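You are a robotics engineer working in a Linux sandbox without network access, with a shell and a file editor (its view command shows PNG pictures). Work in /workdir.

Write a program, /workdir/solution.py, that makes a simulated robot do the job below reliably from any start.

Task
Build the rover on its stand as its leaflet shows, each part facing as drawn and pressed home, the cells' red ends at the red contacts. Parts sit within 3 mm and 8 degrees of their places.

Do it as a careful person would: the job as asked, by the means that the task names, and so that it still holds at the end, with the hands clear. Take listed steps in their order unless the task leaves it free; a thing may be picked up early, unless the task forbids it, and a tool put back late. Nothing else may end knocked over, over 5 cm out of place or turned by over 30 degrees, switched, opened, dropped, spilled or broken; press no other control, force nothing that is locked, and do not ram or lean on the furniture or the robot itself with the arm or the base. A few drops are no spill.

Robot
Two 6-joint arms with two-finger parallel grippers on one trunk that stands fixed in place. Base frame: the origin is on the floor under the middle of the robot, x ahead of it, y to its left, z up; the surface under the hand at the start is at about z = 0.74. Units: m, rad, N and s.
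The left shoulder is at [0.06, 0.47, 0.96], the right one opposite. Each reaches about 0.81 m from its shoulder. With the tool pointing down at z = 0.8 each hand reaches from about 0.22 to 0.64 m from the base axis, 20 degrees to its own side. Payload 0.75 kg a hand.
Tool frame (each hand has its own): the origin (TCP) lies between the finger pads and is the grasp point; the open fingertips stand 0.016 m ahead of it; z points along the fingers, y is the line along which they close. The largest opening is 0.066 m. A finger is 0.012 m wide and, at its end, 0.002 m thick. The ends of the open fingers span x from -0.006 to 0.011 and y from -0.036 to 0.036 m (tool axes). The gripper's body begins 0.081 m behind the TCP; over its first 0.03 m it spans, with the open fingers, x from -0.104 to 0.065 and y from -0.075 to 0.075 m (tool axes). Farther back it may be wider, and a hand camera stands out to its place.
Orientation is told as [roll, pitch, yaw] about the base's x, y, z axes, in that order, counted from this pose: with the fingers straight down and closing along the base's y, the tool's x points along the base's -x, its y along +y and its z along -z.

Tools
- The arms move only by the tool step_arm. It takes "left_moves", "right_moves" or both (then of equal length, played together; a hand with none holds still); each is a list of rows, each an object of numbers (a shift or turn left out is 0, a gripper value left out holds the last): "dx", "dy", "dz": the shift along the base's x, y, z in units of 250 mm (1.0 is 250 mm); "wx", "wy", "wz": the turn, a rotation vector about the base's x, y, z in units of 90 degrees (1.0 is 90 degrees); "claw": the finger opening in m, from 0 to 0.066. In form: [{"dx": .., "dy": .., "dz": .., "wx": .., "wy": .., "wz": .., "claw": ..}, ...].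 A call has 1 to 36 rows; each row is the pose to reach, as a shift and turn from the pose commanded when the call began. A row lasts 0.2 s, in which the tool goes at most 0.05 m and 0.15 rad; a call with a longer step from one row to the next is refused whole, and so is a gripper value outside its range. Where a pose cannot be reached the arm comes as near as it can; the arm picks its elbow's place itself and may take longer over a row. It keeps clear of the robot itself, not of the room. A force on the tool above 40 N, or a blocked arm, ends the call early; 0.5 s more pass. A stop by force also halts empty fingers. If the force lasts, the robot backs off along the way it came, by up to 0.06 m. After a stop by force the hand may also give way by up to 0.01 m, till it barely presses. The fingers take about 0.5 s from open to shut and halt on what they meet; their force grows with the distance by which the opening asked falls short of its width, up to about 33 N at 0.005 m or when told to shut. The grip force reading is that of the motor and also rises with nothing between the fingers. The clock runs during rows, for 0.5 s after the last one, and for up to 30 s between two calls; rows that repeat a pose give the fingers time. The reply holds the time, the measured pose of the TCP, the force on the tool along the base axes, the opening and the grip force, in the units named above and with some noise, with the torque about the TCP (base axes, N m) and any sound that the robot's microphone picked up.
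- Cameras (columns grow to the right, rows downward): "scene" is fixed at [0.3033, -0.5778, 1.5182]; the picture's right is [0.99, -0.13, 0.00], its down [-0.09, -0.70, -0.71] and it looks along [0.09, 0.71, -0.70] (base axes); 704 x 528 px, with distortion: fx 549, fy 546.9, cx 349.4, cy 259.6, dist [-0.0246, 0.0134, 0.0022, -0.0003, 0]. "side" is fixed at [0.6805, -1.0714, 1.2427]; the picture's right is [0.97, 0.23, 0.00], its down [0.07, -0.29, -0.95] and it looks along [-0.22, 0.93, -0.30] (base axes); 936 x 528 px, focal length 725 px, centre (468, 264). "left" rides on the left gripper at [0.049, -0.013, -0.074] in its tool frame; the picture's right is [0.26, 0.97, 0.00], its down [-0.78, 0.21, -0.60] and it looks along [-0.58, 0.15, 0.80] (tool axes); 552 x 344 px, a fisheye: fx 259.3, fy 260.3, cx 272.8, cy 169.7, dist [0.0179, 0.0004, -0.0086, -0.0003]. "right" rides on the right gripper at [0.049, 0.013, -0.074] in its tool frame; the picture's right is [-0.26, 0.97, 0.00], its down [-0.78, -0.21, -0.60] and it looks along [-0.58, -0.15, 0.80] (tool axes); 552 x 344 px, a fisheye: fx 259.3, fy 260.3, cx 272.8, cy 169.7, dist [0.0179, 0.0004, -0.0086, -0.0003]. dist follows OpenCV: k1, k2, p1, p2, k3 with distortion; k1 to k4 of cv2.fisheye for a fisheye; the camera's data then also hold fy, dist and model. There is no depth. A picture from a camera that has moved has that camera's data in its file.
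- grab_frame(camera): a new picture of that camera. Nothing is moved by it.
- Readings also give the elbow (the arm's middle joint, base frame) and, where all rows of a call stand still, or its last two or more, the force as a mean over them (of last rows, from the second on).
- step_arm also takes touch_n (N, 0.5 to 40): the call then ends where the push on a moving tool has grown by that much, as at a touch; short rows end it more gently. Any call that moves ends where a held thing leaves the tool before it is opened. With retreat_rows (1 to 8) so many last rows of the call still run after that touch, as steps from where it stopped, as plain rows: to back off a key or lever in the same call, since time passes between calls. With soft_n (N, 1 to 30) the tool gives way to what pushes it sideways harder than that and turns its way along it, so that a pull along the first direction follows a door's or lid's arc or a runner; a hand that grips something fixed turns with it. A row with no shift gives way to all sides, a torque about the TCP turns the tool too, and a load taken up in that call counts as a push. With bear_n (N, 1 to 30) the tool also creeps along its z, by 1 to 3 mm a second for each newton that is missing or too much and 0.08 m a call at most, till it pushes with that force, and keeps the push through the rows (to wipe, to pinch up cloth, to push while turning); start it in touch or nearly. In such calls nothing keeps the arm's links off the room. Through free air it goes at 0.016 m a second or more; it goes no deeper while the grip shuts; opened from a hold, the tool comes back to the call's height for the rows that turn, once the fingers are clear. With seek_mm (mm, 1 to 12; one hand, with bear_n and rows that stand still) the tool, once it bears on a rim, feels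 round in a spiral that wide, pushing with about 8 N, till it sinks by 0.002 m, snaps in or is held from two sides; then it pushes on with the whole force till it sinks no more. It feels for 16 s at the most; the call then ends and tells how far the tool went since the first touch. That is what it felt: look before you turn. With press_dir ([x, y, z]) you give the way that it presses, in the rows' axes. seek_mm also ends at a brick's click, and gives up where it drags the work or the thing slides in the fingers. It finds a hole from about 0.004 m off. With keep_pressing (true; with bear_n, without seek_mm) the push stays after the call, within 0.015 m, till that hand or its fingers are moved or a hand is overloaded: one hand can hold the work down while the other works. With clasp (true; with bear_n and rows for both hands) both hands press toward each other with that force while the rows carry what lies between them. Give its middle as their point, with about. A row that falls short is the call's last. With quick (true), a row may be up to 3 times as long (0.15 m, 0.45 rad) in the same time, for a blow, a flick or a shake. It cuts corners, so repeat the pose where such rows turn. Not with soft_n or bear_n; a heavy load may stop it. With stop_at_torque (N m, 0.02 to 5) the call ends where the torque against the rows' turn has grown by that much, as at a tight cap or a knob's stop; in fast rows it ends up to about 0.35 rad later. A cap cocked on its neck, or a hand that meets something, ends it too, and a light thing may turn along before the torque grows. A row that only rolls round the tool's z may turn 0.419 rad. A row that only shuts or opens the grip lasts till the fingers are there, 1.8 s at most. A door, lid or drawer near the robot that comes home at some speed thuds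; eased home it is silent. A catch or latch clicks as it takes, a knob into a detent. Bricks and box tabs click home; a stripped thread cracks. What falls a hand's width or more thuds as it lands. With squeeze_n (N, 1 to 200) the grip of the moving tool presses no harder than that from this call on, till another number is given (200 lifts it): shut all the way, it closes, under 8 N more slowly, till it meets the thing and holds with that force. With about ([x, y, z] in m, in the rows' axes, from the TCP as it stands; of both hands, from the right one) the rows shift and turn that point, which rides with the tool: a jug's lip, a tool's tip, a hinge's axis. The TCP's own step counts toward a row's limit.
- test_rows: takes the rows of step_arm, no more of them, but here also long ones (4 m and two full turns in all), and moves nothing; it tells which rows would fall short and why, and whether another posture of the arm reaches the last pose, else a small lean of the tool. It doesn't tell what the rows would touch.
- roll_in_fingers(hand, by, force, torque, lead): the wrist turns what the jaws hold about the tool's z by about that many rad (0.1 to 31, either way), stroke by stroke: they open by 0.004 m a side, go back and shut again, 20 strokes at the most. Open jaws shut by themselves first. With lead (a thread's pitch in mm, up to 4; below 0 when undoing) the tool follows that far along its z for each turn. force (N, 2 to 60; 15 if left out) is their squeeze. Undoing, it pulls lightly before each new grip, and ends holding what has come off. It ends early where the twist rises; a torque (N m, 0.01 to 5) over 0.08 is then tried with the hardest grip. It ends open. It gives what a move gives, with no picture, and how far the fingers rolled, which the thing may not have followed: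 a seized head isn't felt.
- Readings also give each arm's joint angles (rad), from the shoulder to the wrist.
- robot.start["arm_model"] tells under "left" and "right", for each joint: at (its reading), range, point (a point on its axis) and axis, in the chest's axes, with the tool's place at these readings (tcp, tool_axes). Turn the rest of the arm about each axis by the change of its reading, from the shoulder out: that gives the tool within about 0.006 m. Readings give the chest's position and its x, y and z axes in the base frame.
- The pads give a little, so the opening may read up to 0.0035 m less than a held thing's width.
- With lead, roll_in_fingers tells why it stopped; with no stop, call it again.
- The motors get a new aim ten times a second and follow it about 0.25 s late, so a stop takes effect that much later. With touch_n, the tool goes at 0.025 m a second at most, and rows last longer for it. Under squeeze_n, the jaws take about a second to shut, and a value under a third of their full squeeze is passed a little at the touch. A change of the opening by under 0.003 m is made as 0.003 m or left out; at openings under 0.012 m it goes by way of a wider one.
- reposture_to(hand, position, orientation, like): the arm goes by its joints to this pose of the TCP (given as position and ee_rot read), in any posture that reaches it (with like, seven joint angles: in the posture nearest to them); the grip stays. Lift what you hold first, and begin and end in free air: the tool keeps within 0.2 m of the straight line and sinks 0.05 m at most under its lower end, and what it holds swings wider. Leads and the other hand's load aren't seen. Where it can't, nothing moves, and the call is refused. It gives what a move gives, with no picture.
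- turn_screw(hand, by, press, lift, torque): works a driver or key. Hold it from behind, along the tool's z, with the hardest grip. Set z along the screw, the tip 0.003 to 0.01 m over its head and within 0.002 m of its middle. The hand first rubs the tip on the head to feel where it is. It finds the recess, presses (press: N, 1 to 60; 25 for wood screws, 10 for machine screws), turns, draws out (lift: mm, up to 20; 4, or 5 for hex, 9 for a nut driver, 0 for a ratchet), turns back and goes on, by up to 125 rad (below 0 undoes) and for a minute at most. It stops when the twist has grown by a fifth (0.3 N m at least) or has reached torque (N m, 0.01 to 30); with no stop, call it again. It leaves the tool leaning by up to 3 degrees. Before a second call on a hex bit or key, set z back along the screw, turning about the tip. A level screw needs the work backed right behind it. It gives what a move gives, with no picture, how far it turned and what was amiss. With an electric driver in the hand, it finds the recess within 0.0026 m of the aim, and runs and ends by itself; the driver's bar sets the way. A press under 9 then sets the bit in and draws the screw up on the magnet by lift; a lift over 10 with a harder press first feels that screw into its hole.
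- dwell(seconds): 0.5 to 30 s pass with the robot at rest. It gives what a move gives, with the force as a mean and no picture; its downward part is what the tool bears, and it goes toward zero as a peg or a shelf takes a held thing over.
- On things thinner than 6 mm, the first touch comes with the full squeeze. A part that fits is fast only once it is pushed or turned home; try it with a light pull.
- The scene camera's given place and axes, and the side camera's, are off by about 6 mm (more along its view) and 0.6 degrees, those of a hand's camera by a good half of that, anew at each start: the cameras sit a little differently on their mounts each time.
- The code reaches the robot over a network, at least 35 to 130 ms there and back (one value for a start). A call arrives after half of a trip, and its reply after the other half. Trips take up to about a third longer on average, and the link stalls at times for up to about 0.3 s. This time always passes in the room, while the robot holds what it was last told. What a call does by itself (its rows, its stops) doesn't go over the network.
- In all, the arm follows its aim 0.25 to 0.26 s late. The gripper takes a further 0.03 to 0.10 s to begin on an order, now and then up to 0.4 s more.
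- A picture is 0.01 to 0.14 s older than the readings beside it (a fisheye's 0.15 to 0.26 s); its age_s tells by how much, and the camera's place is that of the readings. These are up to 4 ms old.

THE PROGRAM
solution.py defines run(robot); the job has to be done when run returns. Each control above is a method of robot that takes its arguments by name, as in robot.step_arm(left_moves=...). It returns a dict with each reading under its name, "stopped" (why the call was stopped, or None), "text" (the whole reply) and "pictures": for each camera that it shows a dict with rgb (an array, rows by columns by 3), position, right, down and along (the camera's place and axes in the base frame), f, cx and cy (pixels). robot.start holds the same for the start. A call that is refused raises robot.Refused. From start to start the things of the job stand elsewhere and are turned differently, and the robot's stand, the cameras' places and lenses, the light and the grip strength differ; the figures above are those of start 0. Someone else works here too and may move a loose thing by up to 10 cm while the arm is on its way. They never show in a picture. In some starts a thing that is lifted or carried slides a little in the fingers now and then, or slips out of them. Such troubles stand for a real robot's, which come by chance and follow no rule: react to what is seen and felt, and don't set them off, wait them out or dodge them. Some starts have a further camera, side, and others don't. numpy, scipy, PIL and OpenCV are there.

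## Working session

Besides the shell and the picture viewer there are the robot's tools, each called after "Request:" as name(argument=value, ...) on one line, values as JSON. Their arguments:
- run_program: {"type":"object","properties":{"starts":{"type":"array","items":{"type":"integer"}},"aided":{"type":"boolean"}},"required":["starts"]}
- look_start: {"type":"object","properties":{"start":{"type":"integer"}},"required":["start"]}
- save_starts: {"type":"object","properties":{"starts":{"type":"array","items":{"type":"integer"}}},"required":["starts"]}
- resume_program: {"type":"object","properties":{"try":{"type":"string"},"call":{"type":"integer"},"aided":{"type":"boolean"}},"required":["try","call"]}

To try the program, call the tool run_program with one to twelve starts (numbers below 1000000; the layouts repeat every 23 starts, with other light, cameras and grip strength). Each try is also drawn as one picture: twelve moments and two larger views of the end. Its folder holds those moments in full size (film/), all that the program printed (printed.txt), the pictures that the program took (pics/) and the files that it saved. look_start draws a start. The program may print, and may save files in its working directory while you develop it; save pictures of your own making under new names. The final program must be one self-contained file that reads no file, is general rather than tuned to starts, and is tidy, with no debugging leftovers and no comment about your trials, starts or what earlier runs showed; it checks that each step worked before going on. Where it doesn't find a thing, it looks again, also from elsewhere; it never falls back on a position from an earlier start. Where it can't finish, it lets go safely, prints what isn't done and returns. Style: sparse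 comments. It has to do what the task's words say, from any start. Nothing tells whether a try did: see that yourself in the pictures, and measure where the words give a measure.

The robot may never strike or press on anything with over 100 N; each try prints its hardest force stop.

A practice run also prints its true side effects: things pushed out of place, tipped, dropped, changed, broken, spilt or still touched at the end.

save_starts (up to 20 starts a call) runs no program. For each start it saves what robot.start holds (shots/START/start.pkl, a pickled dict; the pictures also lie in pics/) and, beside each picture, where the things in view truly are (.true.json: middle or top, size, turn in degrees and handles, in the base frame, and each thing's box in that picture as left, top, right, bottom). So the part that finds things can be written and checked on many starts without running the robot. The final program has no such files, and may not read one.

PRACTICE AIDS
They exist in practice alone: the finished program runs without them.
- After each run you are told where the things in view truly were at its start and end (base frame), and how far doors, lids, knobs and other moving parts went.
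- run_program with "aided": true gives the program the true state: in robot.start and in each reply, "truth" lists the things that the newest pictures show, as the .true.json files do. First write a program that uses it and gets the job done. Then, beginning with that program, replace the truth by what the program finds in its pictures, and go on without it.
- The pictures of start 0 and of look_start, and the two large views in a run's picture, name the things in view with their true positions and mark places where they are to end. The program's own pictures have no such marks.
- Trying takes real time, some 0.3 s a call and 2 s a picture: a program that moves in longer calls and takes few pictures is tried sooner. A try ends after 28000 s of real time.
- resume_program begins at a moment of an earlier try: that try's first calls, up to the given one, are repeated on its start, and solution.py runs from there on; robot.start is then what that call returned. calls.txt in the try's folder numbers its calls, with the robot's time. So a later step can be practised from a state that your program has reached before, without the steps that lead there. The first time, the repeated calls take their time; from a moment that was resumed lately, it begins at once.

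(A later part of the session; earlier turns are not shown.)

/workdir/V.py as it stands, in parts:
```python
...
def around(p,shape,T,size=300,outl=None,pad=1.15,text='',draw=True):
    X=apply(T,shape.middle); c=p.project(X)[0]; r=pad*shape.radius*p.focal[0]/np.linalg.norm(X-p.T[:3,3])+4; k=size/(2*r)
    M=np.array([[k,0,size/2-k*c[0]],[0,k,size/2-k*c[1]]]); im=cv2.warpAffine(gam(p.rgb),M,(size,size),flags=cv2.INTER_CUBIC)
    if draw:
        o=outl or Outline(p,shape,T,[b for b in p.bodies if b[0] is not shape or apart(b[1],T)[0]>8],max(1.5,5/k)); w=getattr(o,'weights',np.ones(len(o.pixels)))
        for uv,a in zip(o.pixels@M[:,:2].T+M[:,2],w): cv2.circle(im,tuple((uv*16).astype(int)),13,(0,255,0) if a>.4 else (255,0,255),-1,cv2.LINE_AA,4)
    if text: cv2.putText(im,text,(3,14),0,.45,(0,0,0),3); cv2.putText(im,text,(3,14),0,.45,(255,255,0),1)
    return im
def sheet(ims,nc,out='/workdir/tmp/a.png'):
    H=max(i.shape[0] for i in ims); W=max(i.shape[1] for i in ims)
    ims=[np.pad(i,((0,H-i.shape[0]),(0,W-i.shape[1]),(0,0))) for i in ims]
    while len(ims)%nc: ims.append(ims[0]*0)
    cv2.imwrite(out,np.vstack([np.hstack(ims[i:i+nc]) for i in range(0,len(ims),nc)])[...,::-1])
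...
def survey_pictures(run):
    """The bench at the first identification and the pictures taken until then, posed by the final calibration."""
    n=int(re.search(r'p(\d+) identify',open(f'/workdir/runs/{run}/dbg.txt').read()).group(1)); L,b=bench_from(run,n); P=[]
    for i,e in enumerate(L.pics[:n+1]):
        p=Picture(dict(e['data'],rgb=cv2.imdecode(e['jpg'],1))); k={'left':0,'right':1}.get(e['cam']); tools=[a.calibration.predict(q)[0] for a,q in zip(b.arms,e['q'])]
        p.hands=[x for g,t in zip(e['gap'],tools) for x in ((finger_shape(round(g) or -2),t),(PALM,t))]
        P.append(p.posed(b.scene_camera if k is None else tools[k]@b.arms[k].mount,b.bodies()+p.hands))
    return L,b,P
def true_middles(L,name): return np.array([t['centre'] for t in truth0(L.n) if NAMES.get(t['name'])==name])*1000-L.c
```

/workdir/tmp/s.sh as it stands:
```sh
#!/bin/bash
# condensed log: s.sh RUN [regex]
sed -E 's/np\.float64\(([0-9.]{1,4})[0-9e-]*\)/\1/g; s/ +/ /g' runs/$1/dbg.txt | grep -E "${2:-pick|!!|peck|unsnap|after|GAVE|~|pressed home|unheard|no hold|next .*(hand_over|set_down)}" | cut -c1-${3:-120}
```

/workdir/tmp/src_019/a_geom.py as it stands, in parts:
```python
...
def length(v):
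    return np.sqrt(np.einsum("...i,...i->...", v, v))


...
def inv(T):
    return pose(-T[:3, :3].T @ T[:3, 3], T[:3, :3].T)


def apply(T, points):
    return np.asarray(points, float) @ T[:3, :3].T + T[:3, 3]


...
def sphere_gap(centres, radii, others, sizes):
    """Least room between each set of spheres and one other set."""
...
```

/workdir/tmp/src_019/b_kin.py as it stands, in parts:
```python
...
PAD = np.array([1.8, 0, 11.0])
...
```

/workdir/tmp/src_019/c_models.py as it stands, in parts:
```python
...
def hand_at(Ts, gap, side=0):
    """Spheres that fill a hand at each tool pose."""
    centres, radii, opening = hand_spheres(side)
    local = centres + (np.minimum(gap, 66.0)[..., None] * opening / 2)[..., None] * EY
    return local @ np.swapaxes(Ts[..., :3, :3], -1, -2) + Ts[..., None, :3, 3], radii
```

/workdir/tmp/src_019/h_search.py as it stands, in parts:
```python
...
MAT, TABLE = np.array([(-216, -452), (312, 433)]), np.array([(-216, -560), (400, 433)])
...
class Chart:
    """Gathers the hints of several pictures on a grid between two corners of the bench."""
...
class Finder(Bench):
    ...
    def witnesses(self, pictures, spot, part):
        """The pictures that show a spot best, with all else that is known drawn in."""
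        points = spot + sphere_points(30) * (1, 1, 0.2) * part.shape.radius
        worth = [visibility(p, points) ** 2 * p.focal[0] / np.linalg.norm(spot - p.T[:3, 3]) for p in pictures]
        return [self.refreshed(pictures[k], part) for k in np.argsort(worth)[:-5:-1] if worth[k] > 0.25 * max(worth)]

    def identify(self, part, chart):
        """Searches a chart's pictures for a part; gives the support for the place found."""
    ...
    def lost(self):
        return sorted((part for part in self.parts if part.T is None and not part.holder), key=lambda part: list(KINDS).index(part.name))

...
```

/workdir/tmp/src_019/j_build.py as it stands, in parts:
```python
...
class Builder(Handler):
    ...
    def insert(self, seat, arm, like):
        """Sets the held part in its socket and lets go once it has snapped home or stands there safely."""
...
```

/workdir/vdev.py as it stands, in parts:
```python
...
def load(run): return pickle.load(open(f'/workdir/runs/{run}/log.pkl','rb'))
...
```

```bash
cd /workdir && export OMP_NUM_THREADS=1 && grep -n "^PAD\|PAD =" src/*.py; grep -n "def sphere_gap" -A10 src/a_geom.py; grep -n "def clearance" -A18 src/a_geom.py; cat > tmp/q21.py <<'E'
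import sys; sys.path.insert(0,'/workdir')
from V import *
np.set_printoptions(precision=1)
H=[]
for run in sorted(glob.glob('runs/01[689]_*')):
    try: L=pickle.load(open(run+'/log.pkl','rb'))
    except Exception: continue
    P=L['pics']
    for i in range(1,len(P)):
        for (n,T,h,g,s),(n2,T2,h2,g2,s2) in zip(P[i-1]['parts'],P[i]['parts']):
            if h and h2 and h!=h2:
                k=int(h=='right'); H.append((run[5:],i,n,2*k-1,inv(g),P[i-1]['gap'][k],inv(g2),P[i]['gap'][1-k],P[i]['gap'][k]))
    del L,P
pickle.dump(H,open('tmp/handovers.pkl','wb'))
for run,i,n,side,G,w,G2,w2,after in H:
    def gap(a,b): 
        m,s=hand_at(np.array([G]*len(a)),np.array(a,float),side)
        return sphere_gap(*hand_at(np.array([G2]*len(b)),np.array(b,float),-side),m.reshape(-1,3),np.tile(s,len(a))).min()
    print(run,i,n,'w %.0f %.0f opened +%.1f'%(w,w2,after-w),'shut %.1f'%gap([w],[w2]),'open %.1f'%gap([w,w+10],[w2,w2+10]),'solid %.1f'%gap(np.linspace(0,w+10,5),np.linspace(0,w2+10,5)),'facing %.1f'%(G[:3,2]@G2[:3,2]),'yy %.1f'%abs(G[:3,1]@G2[:3,1]),'pads %.0f'%length(apply(G,PAD)-apply(G2,PAD)))
E
python tmp/q21.py
```

```text
src/b_kin.py:6:PAD = np.array([1.8, 0, 11.0])
255:def sphere_gap(centres, radii, others, sizes):
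256-    """Least room between each set of spheres and one other set."""
257-    room = np.empty(len(centres))
258-    for k in range(0, len(centres), 100):
259-        a = centres[k:k + 100]
260-        squares = (a * a).sum(2)[..., None] - 2 * a @ others.T + (others * others).sum(1)
261-        room[k:k + 100] = ((np.sqrt(np.abs(squares)) - sizes).min(2) - radii).min(1)
262-    return room
234:def clearance(bodies, centres, radii, most=30.0):
235-    """Least room between (shape, pose) pairs and each set of spheres, told up to a limit."""
236-    least = np.full(len(centres), float(most))
237-    for group in (radii > 12, radii <= 12):
238-        sets = np.flatnonzero(least > -10)
239-        if not group.any() or not len(sets):
240-            continue
241-        points, reach = centres[sets][:, group].reshape(-1, 3), np.tile(radii[group], len(sets))
242-        room, low, high = np.full(len(points), float(most)), points.T.copy().min(1), points.T.copy().max(1)
243-        for shape, T in bodies:
244-            middle, half = apply(T, shape.middle), np.abs(T[:3, :3]) @ shape.half
245-            if length(np.maximum(np.abs(np.clip(middle, low, high) - middle) - half, 0)) > most + radii[group].max():
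246-                continue
247-            local = (points - T[:3, 3]) @ T[:3, :3]
248-            index = np.flatnonzero(length(np.maximum(np.abs(local - shape.middle) - shape.half, 0)) <= room.clip(0) + reach)
249-            if len(index):
250-                room[index] = np.minimum(room[index], shape.distance(local[index], most + reach[index].max()) - reach[index])
251-        least[sets] = np.minimum(least[sets], room.reshape(len(sets), -1).min(1))
252-    return least
016_start1 64 fuse w 18 18 opened +11.2 shut 2.8 open 2.8 solid -4.5 facing -0.5 yy 0.0 pads 6
016_start1 358 motor board w 39 8 opened +10.0 shut 12.4 open 11.9 solid -0.9 facing -0.8 yy 0.0 pads 14
016_start11 62 fuse w 18 18 opened +11.0 shut 2.2 open 2.2 solid -3.9 facing -0.5 yy 0.0 pads 8
016_start11 127 motor board w 39 39 opened +10.1 shut 5.6 open 5.5 solid 5.5 facing -0.5 yy 1.0 pads 18
016_start11 162 range sensor w 9 44 opened +10.1 shut 16.5 open 12.8 solid 6.6 facing -0.7 yy 1.0 pads 19
016_start11 176 mast w 33 13 opened +10.0 shut 13.0 open 12.5 solid 12.5 facing -0.9 yy 1.0 pads 63
016_start11 191 wheel w 19 54 opened +10.1 shut 25.1 open 25.1 solid 7.1 facing -0.5 yy 0.0 pads 19
016_start11 204 wheel w 53 55 opened +11.0 shut 15.6 open 15.6 solid -4.7 facing -0.7 yy 0.3 pads 4
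016_start12 51 fuse w 20 18 opened +9.0 shut 2.4 open 2.4 solid -3.1 facing -0.5 yy 0.0 pads 8
016_start12 112 motor board w 0 39 opened +11.0 shut 11.9 open 11.9 solid -2.5 facing -0.7 yy 0.0 pads 8
016_start12 190 mast w 33 13 opened +9.9 shut 11.7 open 10.8 solid 10.7 facing -0.9 yy 1.0 pads 63
016_start12 205 wheel w 19 53 opened +10.0 shut 23.0 open 23.0 solid 9.5 facing -0.5 yy 0.0 pads 22
016_start17 60 fuse w 18 18 opened +11.1 shut 1.7 open 1.7 solid -3.6 facing -0.7 yy 0.0 pads 8
016_start17 97 fuse w 18 4 opened +9.8 shut 4.0 open 4.0 solid -1.9 facing -0.4 yy 0.0 pads 12
016_start17 162 motor board w 38 8 opened +10.8 shut 10.1 open 9.4 solid -2.3 facing -0.7 yy 0.0 pads 14
016_start17 188 range sensor w 44 14 opened +10.1 shut 3.7 open 3.7 solid -6.2 facing 0.2 yy 0.0 pads 14
016_start17 203 mast w 33 13 opened +9.9 shut 12.6 open 12.4 solid 12.3 facing -0.9 yy 1.0 pads 63
016_start17 218 wheel w 19 54 opened +10.1 shut 24.4 open 24.4 solid 7.1 facing -0.5 yy 0.0 pads 19
016_start2 71 fuse w 18 18 opened +11.2 shut 2.8 open 2.8 solid -3.3 facing -0.5 yy 0.0 pads 8
016_start2 157 fuse w 18 18 opened +11.2 shut 2.5 open 2.5 solid -3.7 facing -0.7 yy 0.0 pads 7
016_start2 397 mast w 33 13 opened +10.0 shut 11.0 open 10.2 solid 10.2 facing -0.9 yy 1.0 pads 63
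016_start2 412 wheel w 19 53 opened +10.1 shut 26.2 open 26.2 solid 10.9 facing -0.5 yy 0.0 pads 23
016_start22 49 fuse w 18 18 opened +11.1 shut 0.6 open 0.6 solid -3.1 facing -0.5 yy 0.0 pads 9
016_start22 110 fuse w 18 4 opened +9.8 shut 1.6 open 1.6 solid -3.9 facing -0.5 yy 0.0 pads 3
016_start22 113 fuse w 4 18 opened +9.9 shut 2.3 open 2.3 solid -3.0 facing -0.9 yy 0.0 pads 5
016_start22 208 motor board w 0 39 opened +11.0 shut 12.7 open 12.7 solid -1.5 facing -0.7 yy 0.0 pads 10
016_start22 252 range sensor w 9 44 opened +10.3 shut 15.5 open 11.9 solid 5.3 facing -0.7 yy 1.0 pads 18
016_start22 266 mast w 33 13 opened +9.8 shut 9.8 open 8.8 solid 8.8 facing -0.9 yy 1.0 pads 63
016_start22 281 wheel w 19 53 opened +9.9 shut 24.6 open 24.6 solid 7.4 facing -0.5 yy 0.0 pads 19
016_start3 49 fuse w 18 18 opened +11.1 shut 2.6 open 2.6 solid -3.6 facing -0.5 yy 0.0 pads 8
016_start3 104 motor board w 39 8 opened +9.8 shut 12.6 open 11.7 solid -0.6 facing -0.3 yy 0.0 pads 17
016_start3 141 range sensor w 9 44 opened +10.1 shut 16.5 open 12.8 solid 6.6 facing -0.7 yy 1.0 pads 19
016_start3 192 wheel w 53 53 opened +10.8 shut 8.8 open 8.8 solid -7.2 facing -0.2 yy 0.0 pads 2
016_start5 46 fuse w 18 18 opened +10.7 shut 2.6 open 2.6 solid -2.5 facing -0.5 yy 0.0 pads 8
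016_start5 99 motor board w 0 39 opened +11.1 shut 11.4 open 11.4 solid -2.6 facing -0.7 yy 0.0 pads 7
016_start5 144 range sensor w 9 44 opened +10.0 shut 15.6 open 12.3 solid 6.4 facing -0.6 yy 1.0 pads 19
016_start5 180 wheel w 19 54 opened +10.0 shut 24.5 open 24.5 solid 5.1 facing -0.5 yy 0.0 pads 17
016_start7 64 fuse w 18 18 opened +11.3 shut 1.4 open 1.4 solid -4.2 facing -0.5 yy 0.0 pads 8
016_start7 113 fuse w 18 18 opened +11.1 shut 3.0 open 3.0 solid -3.0 facing -0.5 yy 0.0 pads 8
016_start7 154 fuse w 18 18 opened +9.8 shut 2.4 open 2.4 solid -4.7 facing -0.8 yy 0.0 pads 6
016_start7 157 fuse w 18 18 opened +11.1 shut 3.2 open 3.2 solid -4.3 facing -0.3 yy 0.0 pads 6
016_start7 229 motor board w 0 39 opened +11.0 shut 11.0 open 11.0 solid -1.2 facing -0.6 yy 0.0 pads 11
016_start7 265 range sensor w 9 44 opened +9.9 shut 15.2 open 11.2 solid 4.7 facing -0.9 yy 1.0 pads 18
016_start7 279 mast w 33 13 opened +10.0 shut 12.7 open 11.7 solid 11.7 facing -1.0 yy 1.0 pads 63
016_start7 292 wheel w 19 55 opened +9.9 shut 25.1 open 25.1 solid 11.0 facing -0.5 yy 0.0 pads 23
016_start9 58 fuse w 18 18 opened +11.0 shut 2.5 open 2.5 solid -4.9 facing -0.5 yy 0.0 pads 5
016_start9 211 motor board w 39 8 opened +10.0 shut 9.8 open 9.8 solid -2.1 facing -0.7 yy 0.0 pads 11
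016_start9 286 mast w 35 13 opened +8.7 shut 8.5 open 8.1 solid 8.0 facing -0.5 yy 1.0 pads 61
016_start9 299 wheel w 19 55 opened +9.9 shut 24.4 open 24.4 solid 7.6 facing -0.5 yy 0.0 pads 19
018_start1 28 bumper w 11 11 opened +9.9 shut 22.9 open 22.8 solid 22.8 facing -0.9 yy 1.0 pads 37
018_start1 62 fuse w 19 18 opened +9.9 shut 3.1 open 3.1 solid -3.5 facing -0.5 yy 0.0 pads 6
018_start1 152 motor board w 38 8 opened +10.9 shut 13.1 open 12.4 solid -0.4 facing -0.7 yy 0.1 pads 16
018_start1 176 bumper w 11 11 opened +9.9 shut 25.8 open 25.7 solid 25.7 facing -1.0 yy 1.0 pads 40
018_start1 197 range sensor w 9 0 opened +10.8 shut 9.5 open 8.6 solid 8.6 facing -0.6 yy 1.0 pads 21
018_start1 207 range sensor w 44 9 opened +10.2 shut 20.3 open 16.7 solid 12.3 facing -0.9 yy 1.0 pads 25
018_start1 210 range sensor w 9 44 opened +9.9 shut 16.3 open 12.0 solid 5.5 facing -0.9 yy 1.0 pads 17
018_start1 224 mast w 33 13 opened +9.9 shut 16.0 open 15.7 solid 15.7 facing -1.0 yy 1.0 pads 61
018_start1 245 wheel w 54 54 opened +10.9 shut 9.0 open 9.0 solid -6.7 facing -0.2 yy 0.0 pads 2
018_start1 258 wheel w 54 55 opened +10.0 shut 15.5 open 15.5 solid -4.8 facing -0.7 yy 0.3 pads 3
018_start12 53 fuse w 19 18 opened +10.0 shut 3.3 open 3.3 solid -4.8 facing -0.3 yy 0.0 pads 8
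018_start12 181 motor board w 0 39 opened +11.0 shut 12.2 open 12.2 solid -2.1 facing -0.5 yy 0.0 pads 9
018_start12 358 wheel w 53 53 opened +11.1 shut 4.7 open 3.9 solid -8.8 facing 0.0 yy 0.0 pads 8
018_start13 26 bumper w 12 12 opened +9.1 shut 51.2 open 51.2 solid 51.1 facing -0.7 yy 1.0 pads 65
018_start13 70 fuse w 19 18 opened +10.1 shut 1.8 open 1.8 solid -4.1 facing -0.7 yy 0.0 pads 8
018_start13 123 motor board w 39 37 opened +10.2 shut 3.0 open 3.0 solid 2.9 facing -0.3 yy 1.0 pads 15
018_start13 146 bumper w 12 11 opened +8.8 shut 23.2 open 21.9 solid 21.9 facing -0.0 yy 0.0 pads 38
018_start13 163 range sensor w 9 44 opened +9.9 shut 15.6 open 12.3 solid 6.0 facing -0.7 yy 1.0 pads 19
018_start13 215 wheel w 20 53 opened +9.9 shut 24.2 open 24.2 solid 6.9 facing -0.5 yy 0.0 pads 18
018_start17 48 fuse w 18 4 opened +10.0 shut 1.9 open 1.9 solid -3.2 facing -0.1 yy 0.0 pads 9
018_start17 51 fuse w 4 18 opened +9.8 shut 2.4 open 2.3 solid -4.5 facing 0.0 yy 0.0 pads 9
018_start17 81 fuse w 19 18 opened +9.8 shut 2.8 open 2.8 solid -4.6 facing -0.5 yy 0.0 pads 6
018_start17 142 motor board w 38 8 opened +11.0 shut 9.3 open 8.4 solid -1.9 facing -0.7 yy 0.0 pads 14
018_start17 177 range sensor w 44 14 opened +10.1 shut 3.3 open 3.3 solid -6.5 facing 0.2 yy 0.0 pads 15
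018_start17 192 mast w 33 13 opened +9.8 shut 11.1 open 10.8 solid 10.8 facing -0.8 yy 1.0 pads 62
018_start17 207 wheel w 19 54 opened +9.8 shut 25.7 open 25.7 solid 9.2 facing -0.7 yy 0.0 pads 21
018_start2 53 fuse w 19 18 opened +10.0 shut 2.2 open 2.2 solid -2.9 facing -0.5 yy 0.0 pads 10
018_start2 61 fuse w 19 18 opened +10.0 shut 3.3 open 3.3 solid -3.3 facing -0.7 yy 0.0 pads 6
018_start2 82 fuse w 19 18 opened +10.0 shut 3.6 open 3.6 solid -3.2 facing -0.7 yy 0.0 pads 7
018_start2 146 mast w 33 13 opened +10.0 shut 53.1 open 52.4 solid 52.3 facing -0.9 yy 1.0 pads 65
018_start2 165 motor board w 23 39 opened +10.1 shut 11.0 open 11.0 solid -3.7 facing -0.9 yy 0.0 pads 4
018_start2 200 range sensor w 14 44 opened +10.1 shut 1.0 open 1.0 solid -3.7 facing -0.9 yy 0.0 pads 16
018_start2 214 mast w 13 15 opened +10.1 shut 15.7 open 15.7 solid 12.7 facing -0.4 yy 0.0 pads 26
018_start2 229 wheel w 19 54 opened +9.8 shut 24.5 open 24.5 solid 8.3 facing -0.5 yy 0.0 pads 20
018_start22 51 fuse w 19 18 opened +9.9 shut 2.1 open 2.1 solid -3.9 facing -0.5 yy 0.0 pads 7
018_start22 116 motor board w 0 39 opened +11.0 shut 10.9 open 10.9 solid -3.2 facing -0.7 yy 0.0 pads 7
018_start22 140 bumper w 12 11 opened +9.1 shut 14.6 open 10.9 solid 10.9 facing 0.1 yy 0.1 pads 37
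018_start22 155 range sensor w 9 44 opened +10.3 shut 16.5 open 13.0 solid 6.9 facing -0.7 yy 1.0 pads 19
018_start22 169 mast w 33 13 opened +9.8 shut 10.6 open 9.7 solid 9.7 facing -0.9 yy 1.0 pads 63
018_start22 184 wheel w 19 53 opened +9.9 shut 24.7 open 24.7 solid 8.7 facing -0.5 yy 0.0 pads 20
018_start3 26 bumper w 11 12 opened +10.1 shut 13.4 open 13.4 solid 12.7 facing -0.5 yy 0.0 pads 27
018_start3 77 fuse w 18 4 opened +10.1 shut 2.9 open 2.9 solid -4.3 facing 0.0 yy 0.0 pads 8
018_start3 143 motor board w 39 8 opened +10.1 shut 12.7 open 12.7 solid -1.8 facing -0.2 yy 0.0 pads 15
018_start3 167 bumper w 12 11 opened +9.0 shut 27.0 open 27.0 solid 26.2 facing -0.2 yy 0.0 pads 40
018_start3 181 range sensor w 9 44 opened +10.1 shut 15.2 open 11.0 solid 3.6 facing -0.7 yy 1.0 pads 16
018_start3 195 mast w 13 13 opened +10.0 shut 3.1 open 0.7 solid -0.7 facing -1.0 yy 1.0 pads 35
018_start3 208 wheel w 19 55 opened +10.1 shut 23.8 open 23.8 solid 8.1 facing -0.5 yy 0.0 pads 20
018_start9 76 fuse w 19 18 opened +10.0 shut 2.5 open 2.5 solid -4.7 facing -0.5 yy 0.0 pads 6
018_start9 151 motor board w 39 8 opened +10.0 shut 10.8 open 10.8 solid -2.2 facing -0.7 yy 0.0 pads 14
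018_start9 184 bumper w 12 11 opened +9.0 shut 16.7 open 13.3 solid 13.3 facing -0.0 yy 0.0 pads 38
018_start9 222 range sensor w 14 44 opened +9.9 shut 4.8 open 4.8 solid -3.6 facing -1.0 yy 0.0 pads 13
018_start9 236 mast w 33 13 opened +10.0 shut 8.2 open 8.1 solid 7.5 facing -1.0 yy 1.0 pads 62
018_start9 251 wheel w 19 55 opened +9.9 shut 25.0 open 25.0 solid 9.6 facing -0.5 yy 0.0 pads 21
019_start15 44 fuse w 19 18 opened +9.8 shut 2.3 open 2.3 solid -4.0 facing -0.5 yy 0.0 pads 7
019_start15 110 motor board w 39 23 opened +10.1 shut 6.8 open 6.8 solid -3.8 facing -0.6 yy 0.0 pads 5
019_start15 151 range sensor w 9 44 opened +10.1 shut 15.6 open 11.8 solid 5.5 facing -0.7 yy 1.0 pads 18
019_start15 170 mast w 33 13 opened +10.1 shut 13.1 open 12.5 solid 12.5 facing -0.9 yy 1.0 pads 63
019_start15 185 wheel w 19 53 opened +10.1 shut 24.9 open 24.9 solid 9.7 facing -0.5 yy 0.0 pads 21
019_start16 51 fuse w 19 18 opened +10.1 shut 2.3 open 2.3 solid -4.0 facing -0.5 yy 0.0 pads 7
019_start16 145 motor board w 39 8 opened +10.1 shut 10.7 open 10.6 solid -2.0 facing -0.7 yy 0.0 pads 13
019_start16 188 range sensor w 9 44 opened +9.7 shut 16.8 open 13.3 solid 7.6 facing -0.7 yy 1.0 pads 20
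019_start16 202 mast w 33 13 opened +10.0 shut 13.0 open 12.4 solid 12.4 facing -0.9 yy 1.0 pads 64
019_start16 217 wheel w 19 55 opened +10.1 shut 25.9 open 25.9 solid 8.0 facing -0.5 yy 0.0 pads 20
019_start18 52 fuse w 19 18 opened +10.0 shut 2.3 open 2.3 solid -3.1 facing -0.7 yy 0.0 pads 7
019_start18 123 motor board w 0 39 opened +11.0 shut 10.5 open 10.5 solid -2.3 facing -0.6 yy 0.0 pads 10
019_start18 157 range sensor w 9 44 opened +10.0 shut 15.9 open 12.5 solid 6.6 facing -0.7 yy 1.0 pads 19
019_start18 183 wheel w 19 53 opened +10.0 shut 22.7 open 22.7 solid 7.9 facing -0.5 yy 0.0 pads 20
019_start21 49 fuse w 19 18 opened +10.1 shut 3.5 open 3.5 solid -4.1 facing -0.5 yy 0.0 pads 6
019_start21 108 motor board w 0 39 opened +10.9 shut 12.5 open 12.5 solid -2.8 facing -0.7 yy 0.0 pads 8
019_start21 147 range sensor w 9 44 opened +10.1 shut 17.8 open 14.3 solid 8.7 facing -0.7 yy 1.0 pads 21
019_start21 161 mast w 33 13 opened +10.0 shut 9.5 open 8.9 solid 9.0 facing -0.8 yy 1.0 pads 66
019_start21 176 wheel w 53 53 opened +11.2 shut 9.0 open 9.0 solid -6.8 facing -0.2 yy 0.0 pads 2
019_start25 60 fuse w 19 18 opened +9.9 shut 2.9 open 2.9 solid -3.7 facing -0.7 yy 0.0 pads 6
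019_start25 132 motor board w 38 8 opened +11.1 shut 9.1 open 9.1 solid -1.1 facing -0.6 yy 0.0 pads 15
019_start25 135 motor board w 8 37 opened +10.0 shut 10.3 open 10.3 solid -3.0 facing -1.0 yy 0.0 pads 3
019_start25 138 motor board w 37 8 opened +10.1 shut 7.2 open 7.2 solid -3.1 facing -1.0 yy 0.0 pads 3
019_start25 177 range sensor w 14 44 opened +9.9 shut 2.1 open 2.1 solid -3.2 facing -0.9 yy 0.0 pads 15
019_start25 191 mast w 33 13 opened +9.8 shut 12.9 open 12.2 solid 12.2 facing -0.9 yy 1.0 pads 63
019_start25 253 wheel w 19 54 opened +9.9 shut 25.1 open 25.1 solid 9.4 facing -0.5 yy 0.0 pads 21
019_start32 61 bumper w 11 11 opened +10.1 shut 8.9 open 8.9 solid 8.9 facing -0.7 yy 1.0 pads 22
019_start32 64 bumper w 11 11 opened +10.1 shut 25.8 open 25.8 solid 25.8 facing -0.9 yy 1.0 pads 39
019_start32 84 fuse w 19 18 opened +9.9 shut 3.8 open 3.8 solid -3.4 facing -0.5 yy 0.0 pads 7
019_start32 137 motor board w 39 8 opened +10.1 shut 10.4 open 10.4 solid -2.2 facing -0.7 yy 0.0 pads 11
019_start32 150 motor board w 23 39 opened +10.1 shut 2.7 open 2.7 solid -5.0 facing -0.4 yy 0.0 pads 5
019_start32 153 motor board w 39 8 opened +10.1 shut 12.0 open 12.0 solid -2.8 facing -0.7 yy 0.0 pads 7
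019_start32 176 bumper w 12 11 opened +9.0 shut 10.0 open 6.0 solid 6.0 facing 0.0 yy 0.0 pads 33
019_start32 209 mast w 13 33 opened +10.1 shut 26.2 open 24.9 solid 24.7 facing -0.7 yy 1.0 pads 38
019_start32 249 range sensor w 44 14 opened +10.1 shut 4.7 open 4.7 solid -5.7 facing -0.0 yy 0.0 pads 14
019_start32 299 wheel w 19 55 opened +9.9 shut 24.6 open 24.6 solid 8.0 facing -0.5 yy 0.0 pads 20
019_start35 53 fuse w 18 4 opened +10.0 shut 2.7 open 2.7 solid -4.0 facing 0.0 yy 0.0 pads 8
019_start35 92 lamp w 12 0 opened +11.1 shut -1.6 open -1.6 solid -3.2 facing -1.0 yy 0.0 pads 4
019_start35 102 lamp w 12 12 opened +11.1 shut 1.6 open 1.6 solid -1.8 facing -0.7 yy 0.0 pads 10
019_start35 135 motor board w 0 39 opened +11.1 shut 11.3 open 11.3 solid -1.9 facing -0.7 yy 0.0 pads 9
019_start35 205 range sensor w 9 44 opened +10.1 shut 17.8 open 14.0 solid 8.3 facing -0.7 yy 1.0 pads 20
019_start35 219 mast w 33 13 opened +9.8 shut 9.7 open 9.0 solid 9.0 facing -0.7 yy 1.0 pads 64
019_start36 100 fuse w 19 18 opened +10.2 shut 2.1 open 2.1 solid -3.8 facing -0.5 yy 0.0 pads 7
019_start36 181 motor board w 39 37 opened +9.8 shut 4.0 open 3.9 solid 3.9 facing -0.3 yy 1.0 pads 16
019_start36 218 scanner w 40 40 opened +11.0 shut 14.8 open 14.8 solid -1.9 facing -0.9 yy 0.3 pads 8
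019_start36 231 bumper w 12 11 opened +9.0 shut 16.0 open 13.0 solid 13.0 facing -0.0 yy 0.0 pads 37
019_start36 248 range sensor w 9 44 opened +9.8 shut 15.1 open 11.8 solid 6.6 facing -0.6 yy 1.0 pads 20
019_start36 267 mast w 13 14 opened +2.3 shut 3.8 open 0.7 solid -1.0 facing -0.9 yy 1.0 pads 37
019_start36 349 wheel w 19 54 opened +9.9 shut 22.1 open 22.1 solid 3.4 facing -0.5 yy 0.0 pads 15
```

```bash
cd /workdir && export OMP_NUM_THREADS=1 && grep -E "identify mast|examine mast|lies mast|pick mast|!!" runs/019_start36/dbg.txt | sed -E 's/np\.float64\(([0-9.]{1,4})[0-9e-]*\)/\1/g; s/ +/ /g' | cut -c1-130; echo; grep -h "examine mast" runs/01[89]_*/dbg.txt | sed -E 's/.*examine mast \[ *([0-9.-]+).*/\1/' | sort | uniq -c | tr '\n' ' '; echo; for r in runs/01[689]_*; do grep "identify mast" $r/dbg.txt | awk '$1<200' | sed -E 's/.*\] \[ *([0-9.-]+).*/\1/' | sort -r | head -2 | tr '\n' ' '; echo -n "| "; done
```

```text
 97 c49 p19 identify mast [-12. 56. 5.] [0.2 0.1] 4
 97 c49 p19 identify mast [-140. -356. 5.] [-0.1 -0.2] 4
 97 c49 p19 identify mast [-100. 44. 5.] [-0. -0.] 4
 97 c49 p19 identify mast [-112. -24. 5.] [-0. -0.] 4
 97 c49 p19 identify mast [116. 48. 5.] [0.4 0.4] 2
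 97 c49 p19 identify mast [52. 56. 5.] [0.2 0.2] 4
 171 c68 p28 examine mast [0.2 0.2 0.2] [0.20] (5.13, 0.75)
 178 c71 p29 examine mast [0.1 0.1 0.1] [0.13] (4.26, 0.03)
 178 c71 p29 identify mast [-12. 56. 5.] [0.1 0.1] 4
 178 c71 p29 identify mast [-140. -356. 5.] [-0.2 -0.2] 4
 178 c71 p29 identify mast [-100. 44. 5.] [-0. -0.] 4
 178 c71 p29 identify mast [-112. -24. 5.] [ 0. -0.] 4
 178 c71 p29 identify mast [244. 64. 15.] [0.2 0.2] 2
 178 c71 p29 identify mast [ -96. -212. 5.] [ 0. -0.] 4
 191 c75 p31 examine mast [0.2 0.1 0.1] [0.14] (6.78, 3.13)
 196 c77 p32 examine mast [0.2 0.2 0.1] [0.15] (23.2, 2.60)
 196 c77 p32 identify mast [-12. 56. 5.] [0.2 0.2] 4
 196 c77 p32 identify mast [-140. -356. 5.] [-0.1 -0.2] 4
 196 c77 p32 identify mast [-100. 44. 5.] [-0. -0.] 4
 196 c77 p32 identify mast [-112. -24. 5.] [-0.1 -0.1] 4
 196 c77 p32 identify mast [ -96. -212. 5.] [0. 0.] 4
 196 c77 p32 identify mast [-48. -52. 5.] [0.1 0.1] 4
 209 c81 p34 examine mast [0.2 0.1 0.1] [0.12] (19.4, 3.08)
 216 c84 p35 examine mast [0.1 0.1 0. ] [0.05] (24.8, 3.06)
 216 c84 p35 identify mast [-140. -356. 5.] [-0.2 -0.2] 4
 216 c84 p35 identify mast [-100. 44. 5.] [-0. -0.] 4
 216 c84 p35 identify mast [-112. -24. 5.] [ 0.1 -0. ] 4
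 216 c84 p35 identify mast [ -96. -212. 5.] [0. 0.] 4
 216 c84 p35 identify mast [-48. -52. 5.] [0.1 0. ] 4
 216 c84 p35 identify mast [228. -80. 5.] [0.3 0.2] 2
 258 c104 p44 identify mast [-104. 36. 5.] [0.2 0.2] 4
 258 c104 p44 identify mast [ 72. -500. 15.] [0.2 0.2] 4
 258 c104 p44 identify mast [-140. -348. 5.] [-0.1 -0.1] 4
 258 c104 p44 identify mast [-108. -28. 5.] [0.1 0. ] 4
 258 c104 p44 identify mast [ -96. -212. 5.] [ 0. -0.] 4
 258 c104 p44 identify mast [-48. -52. 5.] [0. 0.] 4
 282 c110 p46 examine mast [0.3 0.3 0.3] [0.32] (2.07, 0.03)
 287 c112 p47 examine mast [0.3 0.2 0.2] [0.22] (2.16, 0.02)
 287 c112 p47 identify mast [128. 48. 5.] [1. 0.9] 4
 298 c116 p49 examine mast [1.3 1. 0.9] [1.00] (1.74, 0.03)
 424 c184 p61 examine mast [0.4 0.4 0.3] [0.36] (19.7, 1.67)
 431 c187 p62 examine mast [0.3 0.3 0.3] [0.32] (22.7, 1.67)
 591 c299 p88 !! the fuse isn't where it was seen
 614 c310 p93 !! the fuse can't be reached
 826 c452 p121 !! the fuse doesn't go in
1272 c744 p190 !! the scanner isn't where it was seen
1304 c767 p197 !! the arm was stopped on its way
1304 c768 p198 !! the scanner has slipped out
1347 c796 p207 !! the arm was stopped on its way
1347 c797 p208 !! the scanner has slipped out
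1618 c959 p241 !! the range sensor isn't between the fingers
1746 c1039 p257 examine mast [0.9 0.8 0.7] [0.69] (24.0, 0.08)
1746 c1039 p257 lies mast 290.0 125.8 0
1746 c1039 p257 pick mast left cost 15.5 (24, 18) 34.0 [-0.9 0. -0.5] [-2. 0. 93.] sunk -0.4 
1786 c1062 p260 !! the mast sat askew in the fingers
1794 c1066 p262 examine mast [0.8 0.6 0.5] [0.64] (7.39, 0.08)
1794 c1066 p262 lies mast 142.6 126.3 0
1794 c1066 p262 pick mast left cost 8.0 (0, 0) 13.2 [-1. 0. 0.3] [ 0. 0. 68.] sunk -0.6 
1851 c1096 p266 !! the arm was stopped on its way
1854 c1098 p267 !! the arm was stopped on its way
1856 c1100 p268 !! the arm was stopped on its way
1872 c1105 p269 !! the arm was stopped on its way
1879 c1107 p270 !! the arm was stopped on its way
1879 c1108 p271 !! the mast has slipped out
1888 c1114 p274 identify mast [ 108. -525.4 5. ] [0.3 0.2] 3
1888 c1114 p274 identify mast [-108. -525.4 15. ] [0.7 0.6] 2
1888 c1114 p274 identify mast [ 44. -525.4 5. ] [0.6 0.6] 1
1888 c1114 p274 identify mast [ -92. -221.4 5. ] [0.1 0. ] 3
1888 c1114 p274 identify mast [ -24. -297.4 5. ] [0.2 0.1] 2
1888 c1114 p274 identify mast [ 24. -253.4 5. ] [0.2 0.2] 1
1897 c1118 p276 examine mast [0.7 0.5 0.5] [0.47] (21.2, 3.09)
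1897 c1118 p276 lies mast 579.2 176.5 0
1897 c1118 p276 pick mast right cost 7.2 (0, 0) 16.0 [0. 1. 0.3] [ 0. -1.2 67.7] sunk 0.6 
2023 c1203 p291 !! the mast doesn't go in
2110 c1268 p305 !! the mast doesn't go in
2135 c1282 p309 examine mast [0.1 0.1 0.1] [0.06] (31.0, 2.29)
2140 c1284 p310 examine mast [ 0. -0. -0.] [np.float64(-0.006394473321615376)] (33.3, 1.87)
2140 c1284 p310 !! the mast isn't where it was seen
2150 c1290 p313 identify mast [ 4. -56.4 5. ] [ 0. -0.] 3
2150 c1290 p313 identify mast [ -88. -212.4 5. ] [-0. -0.1] 2
2150 c1290 p313 identify mast [ -16. -160.4 5. ] [-0. -0.1] 2
2150 c1290 p313 identify mast [-60. -52.4 5. ] [ 0. -0.] 3
2150 c1290 p313 identify mast [ 68. -56.4 5. ] [-0. -0.] 2
2150 c1290 p313 identify mast [ -24. -224.4 5. ] [-0.1 -0.1] 2
2185 c1309 p322 identify mast [-72. 56. 5.] [0.2 0.2] 2
2185 c1309 p322 identify mast [ 4. -52. 5.] [-0.1 -0.1] 4
2185 c1309 p322 identify mast [252. 108. 5.] [0.2 0.2] 4
2185 c1309 p322 identify mast [ 68. -56. 5.] [0. 0.] 4
2185 c1309 p322 identify mast [ -96. -212. 5.] [-0. -0.] 4
2185 c1309 p322 identify mast [108. 24. 5.] [ 0.1 -0. ] 4
2200 c1314 p324 examine mast [0.1 0.1 0.1] [0.07] (9.47, 1.61)
2207 c1317 p325 examine mast [ 0. -0. -0.] [np.float64(-0.003480565541901571)] (23.1, 1.58)
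2207 c1317 p325 identify mast [ 8. 60. 5.] [0.1 0.1] 3
2207 c1317 p325 identify mast [ 4. -52. 5.] [-0.1 -0.1] 4
2207 c1317 p325 identify mast [252. 108. 5.] [0.3 0.2] 4
2207 c1317 p325 identify mast [ 68. -56. 5.] [0. 0.] 4
2207 c1317 p325 identify mast [ -96. -212. 5.] [-0. -0.1] 4
2207 c1317 p325 identify mast [108. 24. 5.] [ 0. -0.] 4
2219 c1321 p327 examine mast [0.1 0.1 0.1] [0.07] (27.4, 0.45)
2224 c1323 p328 examine mast [0.2 0.2 0.2] [0.19] (25.9, 2.62)
2224 c1323 p328 identify mast [ 8. 60. 5.] [0.1 0.1] 3
2224 c1323 p328 identify mast [ 4. -52. 5.] [-0.1 -0.1] 4
2224 c1323 p328 identify mast [-108. -44. 5.] [-0. -0.1] 4
2224 c1323 p328 identify mast [ 68. -56. 5.] [0.1 0. ] 4
2224 c1323 p328 identify mast [ -96. -212. 5.] [-0. -0.] 4
2224 c1323 p328 identify mast [108. 24. 5.] [0. 0.] 4
2266 c1343 p337 identify mast [-112. -556. 5.] [0.4 0.4] 4
2266 c1343 p337 identify mast [ 84. -508. 5.] [0.3 0.2] 4
2266 c1343 p337 identify mast [12. 60. 5.] [0. 0.] 4
2266 c1343 p337 identify mast [108. 28. 5.] [0.1 0.1] 4
2266 c1343 p337 identify mast [ 8. -52. 5.] [-0.1 -0.1] 4
2266 c1343 p337 identify mast [-104. -44. 5.] [0.1 0. ] 4
2277 c1347 p339 examine mast [0.6 0.5 0.5] [0.47] (3.66, 0.10)
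2282 c1351 p341 examine mast [0.6 0.5 0.5] [0.48] (4.07, 0.07)
2282 c1351 p341 lies mast 578.1 81.1 0
2282 c1351 p341 pick mast right cost 1.3 (0, 0) 16.0 [ 0. 0.5 -0.9] [ 0. 0. 43.] sunk 1.0 
2290 c1356 p342 !! the fingers can't get round the mast

      3 0.       9 0.1       7 0.2       4 0.3       5 0.4       1 0.5       7 0.6       5 0.7       7 0.8       6 0.9      13 1.       7 1.1       2 1.2       1 1.3 
0.8 | | 1. | 0.9 | 0.6 0.2 | 0.7 0.6 | 0.9 | 0.7 0.6 | 0.8 0.7 | 1. | 1. | 0.9 | 0.9 | 0.9 | 0.8 | 0.7 0.7 | 0.9 | 0.7 0.7 | 0.6 0.4 | 0.9 | 0.9 | 0.9 | 0.5 0.2 | 1. | 0.9 | 0.8 | 1. | 0.4 0.2 | 
```

```bash
cd /workdir && tmp/s.sh 019_start32 "pick|!!|peck|GAVE|~ stop|pressed home|no hold|rake|stroke|next .*(hand_over|set_down)" 110
```

```text
 95 c44 p19 pick cell left cost 2.8 (0, 0) 18.0 [ 0.3 -0. -1. ] [-0.9 0. 12.5] sunk 0.9 
 126 c63 p24 peck cell 0
 155 c84 p29 pick cell left cost 2.4 (0, 0) 18.0 [0.9 0. 0.5] [-3.1 -0. 7.2] sunk 0.1 
 184 c107 p34 peck cell 0
 216 c129 p39 rake fuse [ 268.8 -227.6 2.4] [(None, 25.0), ('bumper', 4.8), ('mast', 7.5)]
 230 c135 p42 pick bumper right cost 4.8 (0, 0) 12.0 [ 0. 0.5 -0.9] [ -0. -18.5 17. ] sunk -0.0 
 252 c149 p44 next bumper right [('stroke', 4.2)]
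 268 c159 p45 stroke bumper right [-91.9 -91.9 0. ] height 1.5
 297 c170 p48 !! the fuse isn't where it was seen
 346 c193 p54 rake fuse [ 262.8 -245.7 2.5] [(None, 25.0), ('bumper', 4.6), ('mast', 7.6)]
 359 c197 p56 pick bumper right cost 5.4 (0, 0) 12.0 [-0. -0.5 -0.9] [ 0. 1.8 14.1] sunk 0.0 
 377 c211 p58 next bumper right [('stroke', inf), ('hand_over', 17.8)]
 413 c232 p61 next bumper left [('stroke', inf), ('hand_over', 11.5)]
 441 c250 p64 next bumper right [('stroke', 4.2)]
 460 c262 p65 stroke bumper right [-86.6 -50. 0. ] height -2.0
 508 c284 p70 !! the fuse can't be reached
 515 c288 p72 !! the fuse can't be reached
 524 c292 p74 pick fuse right cost 29.0 (15, 0) 19.0 [ 1. -0. 0.3] [-3.5 0. 14.1] sunk 0.7 
 548 c310 p76 next fuse right [('finish', inf), ('set_down', 15.1)]
 596 c343 p79 pick fuse left cost 10.0 (0, 0) 20.0 [-1. 0. 0.] [ 3.6 -0. 10. ] sunk 0.5 
 617 c359 p81 next fuse left [('finish', inf), ('hand_over', 8.4)]
 663 c385 p87 peck fuse 0
 701 c407 p92 pick lamp right cost 0.3 (0, 0) 14.0 [-0. 0. -1.] [ 0. 0. 15.2] sunk -0.2 
 726 c425 p97 peck lamp 0
 753 c444 p102 pick lamp right cost 0.5 (0, 0) 14.0 [ 0.2 0.2 -1. ] [-0. -0. 17.] sunk -0.4 
 781 c462 p107 peck lamp 0
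 809 c483 p112 pick computer left cost 2.7 (0, 0) 9.2 [ 0. -0.3 -1. ] [-27. 0.6 7.9] sunk -1.2 
 842 c506 p117 peck computer 0
 879 c534 p122 pick heat sink left cost 1.0 (0, 0) 20.0 [-0.5 0. -0.9] [ 0. 0. 13.] sunk -0.4 
 907 c553 p127 peck heat sink 0
 932 c571 p132 pick motor board right cost 8.7 (0, 0) 40.0 [-0.7 0. 0.7] [0. 0. 8.3] sunk 0.1 
 951 c586 p134 next motor board right [('finish', inf), ('hand_over', 8.9)]
 993 c609 p137 ~ stopped in row 10 (left hand): the held thing left the tool; the commanded pose is now the me
 995 c609 p137 !! the arm was stopped on its way
 995 c610 p138 !! the motor board has slipped out
1019 c624 p145 pick motor board left cost 17.8 (0, 0) 24.0 [ 0. 0.9 -0.5] [0. 0. 8.3] sunk 0.4 
1045 c639 p147 next motor board left [('finish', inf), ('hand_over', 16.7)]
1085 c659 p150 next motor board right [('finish', inf), ('hand_over', 8.8)]
1146 c688 p156 peck motor board 0
1172 c706 p161 pick scanner right cost 0.5 (0, 0) 42.0 [-0.2 0.4 -0.9] [ 0. 0. 27.] sunk 0.7 
1199 c725 p166 peck scanner 0
1241 c759 p171 pick bumper right cost 8.2 (0, 0) 12.0 [ 1. -0. 0.] [ -0. -38. 14.] sunk -0.9 
1260 c772 p173 next bumper right [('finish', inf), ('hand_over', 8.6)]
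1304 c799 p179 peck bumper 0
1362 c837 p185 rake range sensor [152.5 39.5 7.4] [(None, 25.0), ('mast', 19.0)]
1377 c842 p187 pick mast right cost 19.0 (0, 12) 34.0 [-1. 0. -0.3] [-2. 0. 93.] sunk -0.1 
1410 c864 p190 !! the mast sat askew in the fingers
1415 c868 p192 pick mast right cost 16.4 (0, 0) 13.2 [-1. 0. 0.] [ 0. 0. 55.5] sunk -0.5 
1434 c881 p194 next mast right [('stroke', inf), ('hand_over', 18.2), ('set_down', 17.9)]
1464 c895 p197 pick mast left cost 12.0 (0, 0) 34.0 [-0.7 0. -0.7] [ 5.9 0. 98. ] sunk -0.3 
1480 c908 p198 ~ stopped in row 6 (left hand): the held thing left the tool; the commanded pose is now the mea
1482 c909 p199 !! the mast has slipped out
1506 c920 p204 pick mast left cost 15.4 (0, 0) 13.2 [-1. 0. 0.] [ 0. 0. 55.5] sunk -0.7 
1523 c932 p206 next mast left [('stroke', inf), ('hand_over', 16.1), ('set_down', 17.5)]
1564 c953 p209 next mast right [('stroke', 11.2), ('hand_over', 20.4)]
1564 c954 p209 ~ stopped in row 7 (right hand): the held thing left the tool; the commanded pose is now the me
1568 c954 p209 !! the arm was stopped on its way
1568 c955 p210 !! the mast has slipped out
1593 c967 p215 pick mast left cost 12.8 (0, 0) 34.0 [ 0.7 0. -0.7] [-9.9 0. 93. ] sunk -2.7 
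1611 c980 p217 next mast left [('stroke', 12.0), ('hand_over', 23.6)]
1634 c995 p218 stroke mast left [-28.3 28.3 0. ] height -0.7
1683 c1019 p224 pick range sensor left cost 22.4 (24, 18) 45.0 [-1. 0. -0.3] [ 3.5 0. 22.4] sunk 1.2 
1708 c1036 p225 !! the range sensor isn't between the fingers
1716 c1041 p227 rake range sensor [155.7 62.7 8.5] [(None, 25.0), ('mast', 5.3)]
1725 c1045 p229 pick mast left cost 5.4 (0, 0) 34.0 [ 0.9 0. -0.5] [-2. 0. 83.] sunk -4.4 
1740 c1055 p230 !! the fingers can't get round the mast
1744 c1059 p232 pick mast left cost 5.3 (0, 0) 34.0 [ 0.9 0. -0.5] [-2. 0. 93.] sunk -2.6 
1762 c1072 p234 next mast left [('stroke', 5.0)]
1786 c1084 p235 stroke mast left [-125.6 33.6 0. ] height -0.5
1833 c1101 p238 ~ stopped in row 9 (left hand): the held thing left the tool; the commanded pose is now the me
1836 c1101 p238 !! the arm was stopped on its way
1836 c1102 p239 !! the mast has slipped out
1860 c1113 p244 pick range sensor left cost 11.9 (0, 0) 45.0 [-1. 0. 0.] [ 0. 0. 21.5] sunk -2.4 
1883 c1126 p246 next range sensor left [('finish', inf), ('hand_over', 11.9)]
1930 c1154 p252 peck range sensor 0
1983 c1181 p257 peck range sensor 1
2036 c1210 p262 peck range sensor 2
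2099 c1248 p269 !! the mast isn't where it was seen
2118 c1258 p274 pick mast right cost 2.2 (0, 0) 13.2 [ 0.9 0. -0.5] [ 0. 0. 43.] sunk -4.2 
2133 c1269 p275 !! the fingers can't get round the mast
2143 c1274 p277 pick mast left cost 3.3 (0, 0) 34.0 [ 0.7 0. -0.7] [-2. 0. 78.] sunk -0.2 
2162 c1289 p278 ~ stopped in row 6 (left hand): the held thing left the tool; the commanded pose is now the me
2164 c1290 p279 !! the mast has slipped out
2189 c1301 p284 pick mast right cost 4.7 (0, 0) 34.0 [ 1. 0. -0.3] [-2. 0. 83.] sunk 0.4 
2224 c1321 p289 peck mast 0
2253 c1340 p294 pick wheel left cost 7.3 (0, 0) 20.0 [0.9 0. 0.5] [-18.2 0. -10.5] sunk -0.1 
2270 c1352 p296 next wheel left [('finish', inf), ('hand_over', 7.7)]
2328 c1380 p302 peck wheel 0
2341 c1393 p302 ~ stopped in row 3 (right hand): the arm was blocked; the commanded pose is now the measured o
2359 c1404 p307 pick wheel left cost 6.8 (0, 0) 55.4 [-0.4 -0.7 0.6] [ 0. 0. -0.] sunk -0.1 
2386 c1421 p309 next wheel left [('finish', inf), ('hand_over', 7.5), ('set_down', 6.4)]
2421 c1437 p312 pick wheel right cost 1.3 (0, 0) 55.4 [ 0.7 -0.7 0.2] [0. 0. 0.] sunk -0.2 
2458 c1456 p315 ~ stopped in row 1 (right hand): the held thing left the tool; the commanded pose is now the m
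2459 c1456 p315 !! the arm was stopped on its way
2459 c1457 p316 !! the wheel has slipped out
2478 c1467 p321 pick wheel right cost 0.6 (0, 0) 55.4 [-0.4 0.9 -0.4] [0. 0. 0.] sunk 0.8 
2511 c1487 p326 peck wheel 0
2545 c1512 p331 pick wheel left cost 1.2 (0, 0) 55.4 [ 0.7 -0.7 0. ] [0. 0. 0.] sunk -0.7 
2571 c1531 p336 peck wheel 0
2589 c1548 p336 ~ stopped in row 3 (left hand): the arm was blocked; the commanded pose is now the measured on
2606 c1559 p341 pick wheel left cost 1.0 (0, 0) 55.4 [ 0. -0.9 -0.5] [0. 0. 0.] sunk -1.0 
2638 c1579 p346 peck wheel 0
```

```bash
cd /workdir && export OMP_NUM_THREADS=1 && cat > tmp/q22.py <<'E'
import sys; sys.path.insert(0,'/workdir')
from V import *
L,b,P=survey_pictures('019_start36'); print(true_middles(L,'mast'))
C=Chart(P,b.easel,MAT)
for p in b.lost():
    if p.name!='mast':
        globals()['dbg']=lambda *a:0; b.identify(p,C)
dbg=print
m=[p for p in b.parts if p.name=='mast'][0]
t=time.time(); print(b.identify(m,C),m.middle,time.time()-t)
X=true_middles(L,'mast')[0]
ims=[]
for p in b.witnesses(P,X,m): ims.append(around(p,m.shape,m.T,380,pad=1.8))
sheet(ims,4)
E
python tmp/q22.py; grep -n "def anneal" -A22 src/*.py | cut -d- -f3-; grep -n "def hint" -A22 src/d_vis.py
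```

```text
[[171.  28.   9.]]
identify computer [ 72. 388.   5.] [1.08 0.94] 4
identify bumper [  56. -136.    5.] [1.59 1.59] 4
identify motor board [ -24. -332.    5.] [0.66 0.64] 4
identify motor board [52. -4. 66.] [0. 0.] 4
identify motor board [-80.  20.  66.] [0.04 0.03] 4
identify motor board [-80. -20.  66.] [0.01 0.01] 4
identify motor board [-44.  16.  66.] [0.01 0.  ] 4
identify motor board [ 80. -24.  66.] [0.06 0.05] 4
identify range sensor [ 132. -252.   15.] [0.66 0.66] 4
identify fuse [-152.    4.    5.] [1.84 1.84] 4
identify heat sink [ -4. 204.   5.] [1.64 1.58] 4
identify lamp [ 196. -236.   15.] [0.98 0.97] 4
identify lamp [  24. -356.   15.] [0.49 0.48] 4
identify lamp [  32. -376.    5.] [0.88 0.86] 4
identify scanner [-124. -344.    5.] [0.51 0.48] 4
identify scanner [-60. 272.   5.] [-0.14 -0.15] 4
identify scanner [  96. -136.   15.] [0.07 0.07] 4
identify scanner [  -4. -148.    5.] [-0.04 -0.06] 4
identify scanner [ 148. -396.    5.] [-0.19 -0.19] 4
identify scanner [-104. -204.    5.] [-0.18 -0.19] 4
identify mast [188.  16.   5.] [0.57 0.47] 4
identify mast [-12.  56.   5.] [0.15 0.14] 4
identify mast [120.  48.   5.] [0.36 0.35] 2
identify mast [-92.  48.   5.] [ 0.01 -0.01] 4
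identify mast [52. 56.  5.] [0.17 0.15] 4
identify mast [240.  56.   5.] [0.18 0.16] 4
0.5688376049815945 [170.1   26.48   8.31] 3.606945276260376
src/d_vis.py:370:def anneal(score, Ts, centre, shifts, turns, copies=24):
    """Lets each pose climb score(poses, spread) in ever smaller random steps; the best comes first."""
    for shift, turn in zip(shifts, turns):
        tried = jittered(Ts, centre, shift, turn * DEG, copies)
        scores = score(tried.reshape(-1, 4, 4), np.max(shift)).reshape(len(Ts), copies)
        Ts = tried[np.arange(len(Ts)), scores.argmax(1)]
    order = np.argsort(-scores.max(1))
    return Ts[order], scores.max(1)[order]
59:    def hint(self, colours):
60-        """Where the picture shows these colours, or without any, edges, that nothing known explains."""
61-        known = cv2.erode(np.uint8(~np.isin(self.backdrop[1], (-1, COLOUR_NAMES.index("paper")))), np.ones((7, 7))) > 0
62-        if colours:
63-            return np.max([self.clues.favour(COLOUR_NAMES.index(c)) for c in colours], 0).clip(0) * known
64-        edges = np.linalg.norm(cv2.GaussianBlur(self.clues.edges, (0, 0), 1.5), axis=2)
65-        plain = (self.clues.favour(COLOUR_NAMES.index("grey")) > -0.7) & known
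66-        return cv2.GaussianBlur((edges - 0.15).clip(0) * plain, (0, 0), 3)
67-
68-    def tones(self, rgb):
69-        """Brightness and two hue coordinates, measured against the mat."""
70-        x = rgb / self.grey
71-        mean = x.mean(-1)
72-        return np.stack([np.log(mean + 0.12), (x[..., 0] - x[..., 1]) / (mean + 0.25),
73-                         ((x[..., 0] + x[..., 1]) / 2 - x[..., 2]) / (mean + 0.25)], -1)
74-
75-    def project(self, points):
76-        x, y, z = ((np.atleast_2d(points) - self.T[:3, 3]) @ self.T[:3, :3]).T
77-        d = self.dist
78-        if self.fisheye:
79-            r = np.maximum(np.hypot(x, y), 1e-9)
80-            a = np.minimum(np.arctan2(r, z), 1.6)
81-            s = a * (1 + a * a * (d[0] + a * a * (d[1] + a * a * (d[2] + a * a * d[3])))) / r
```

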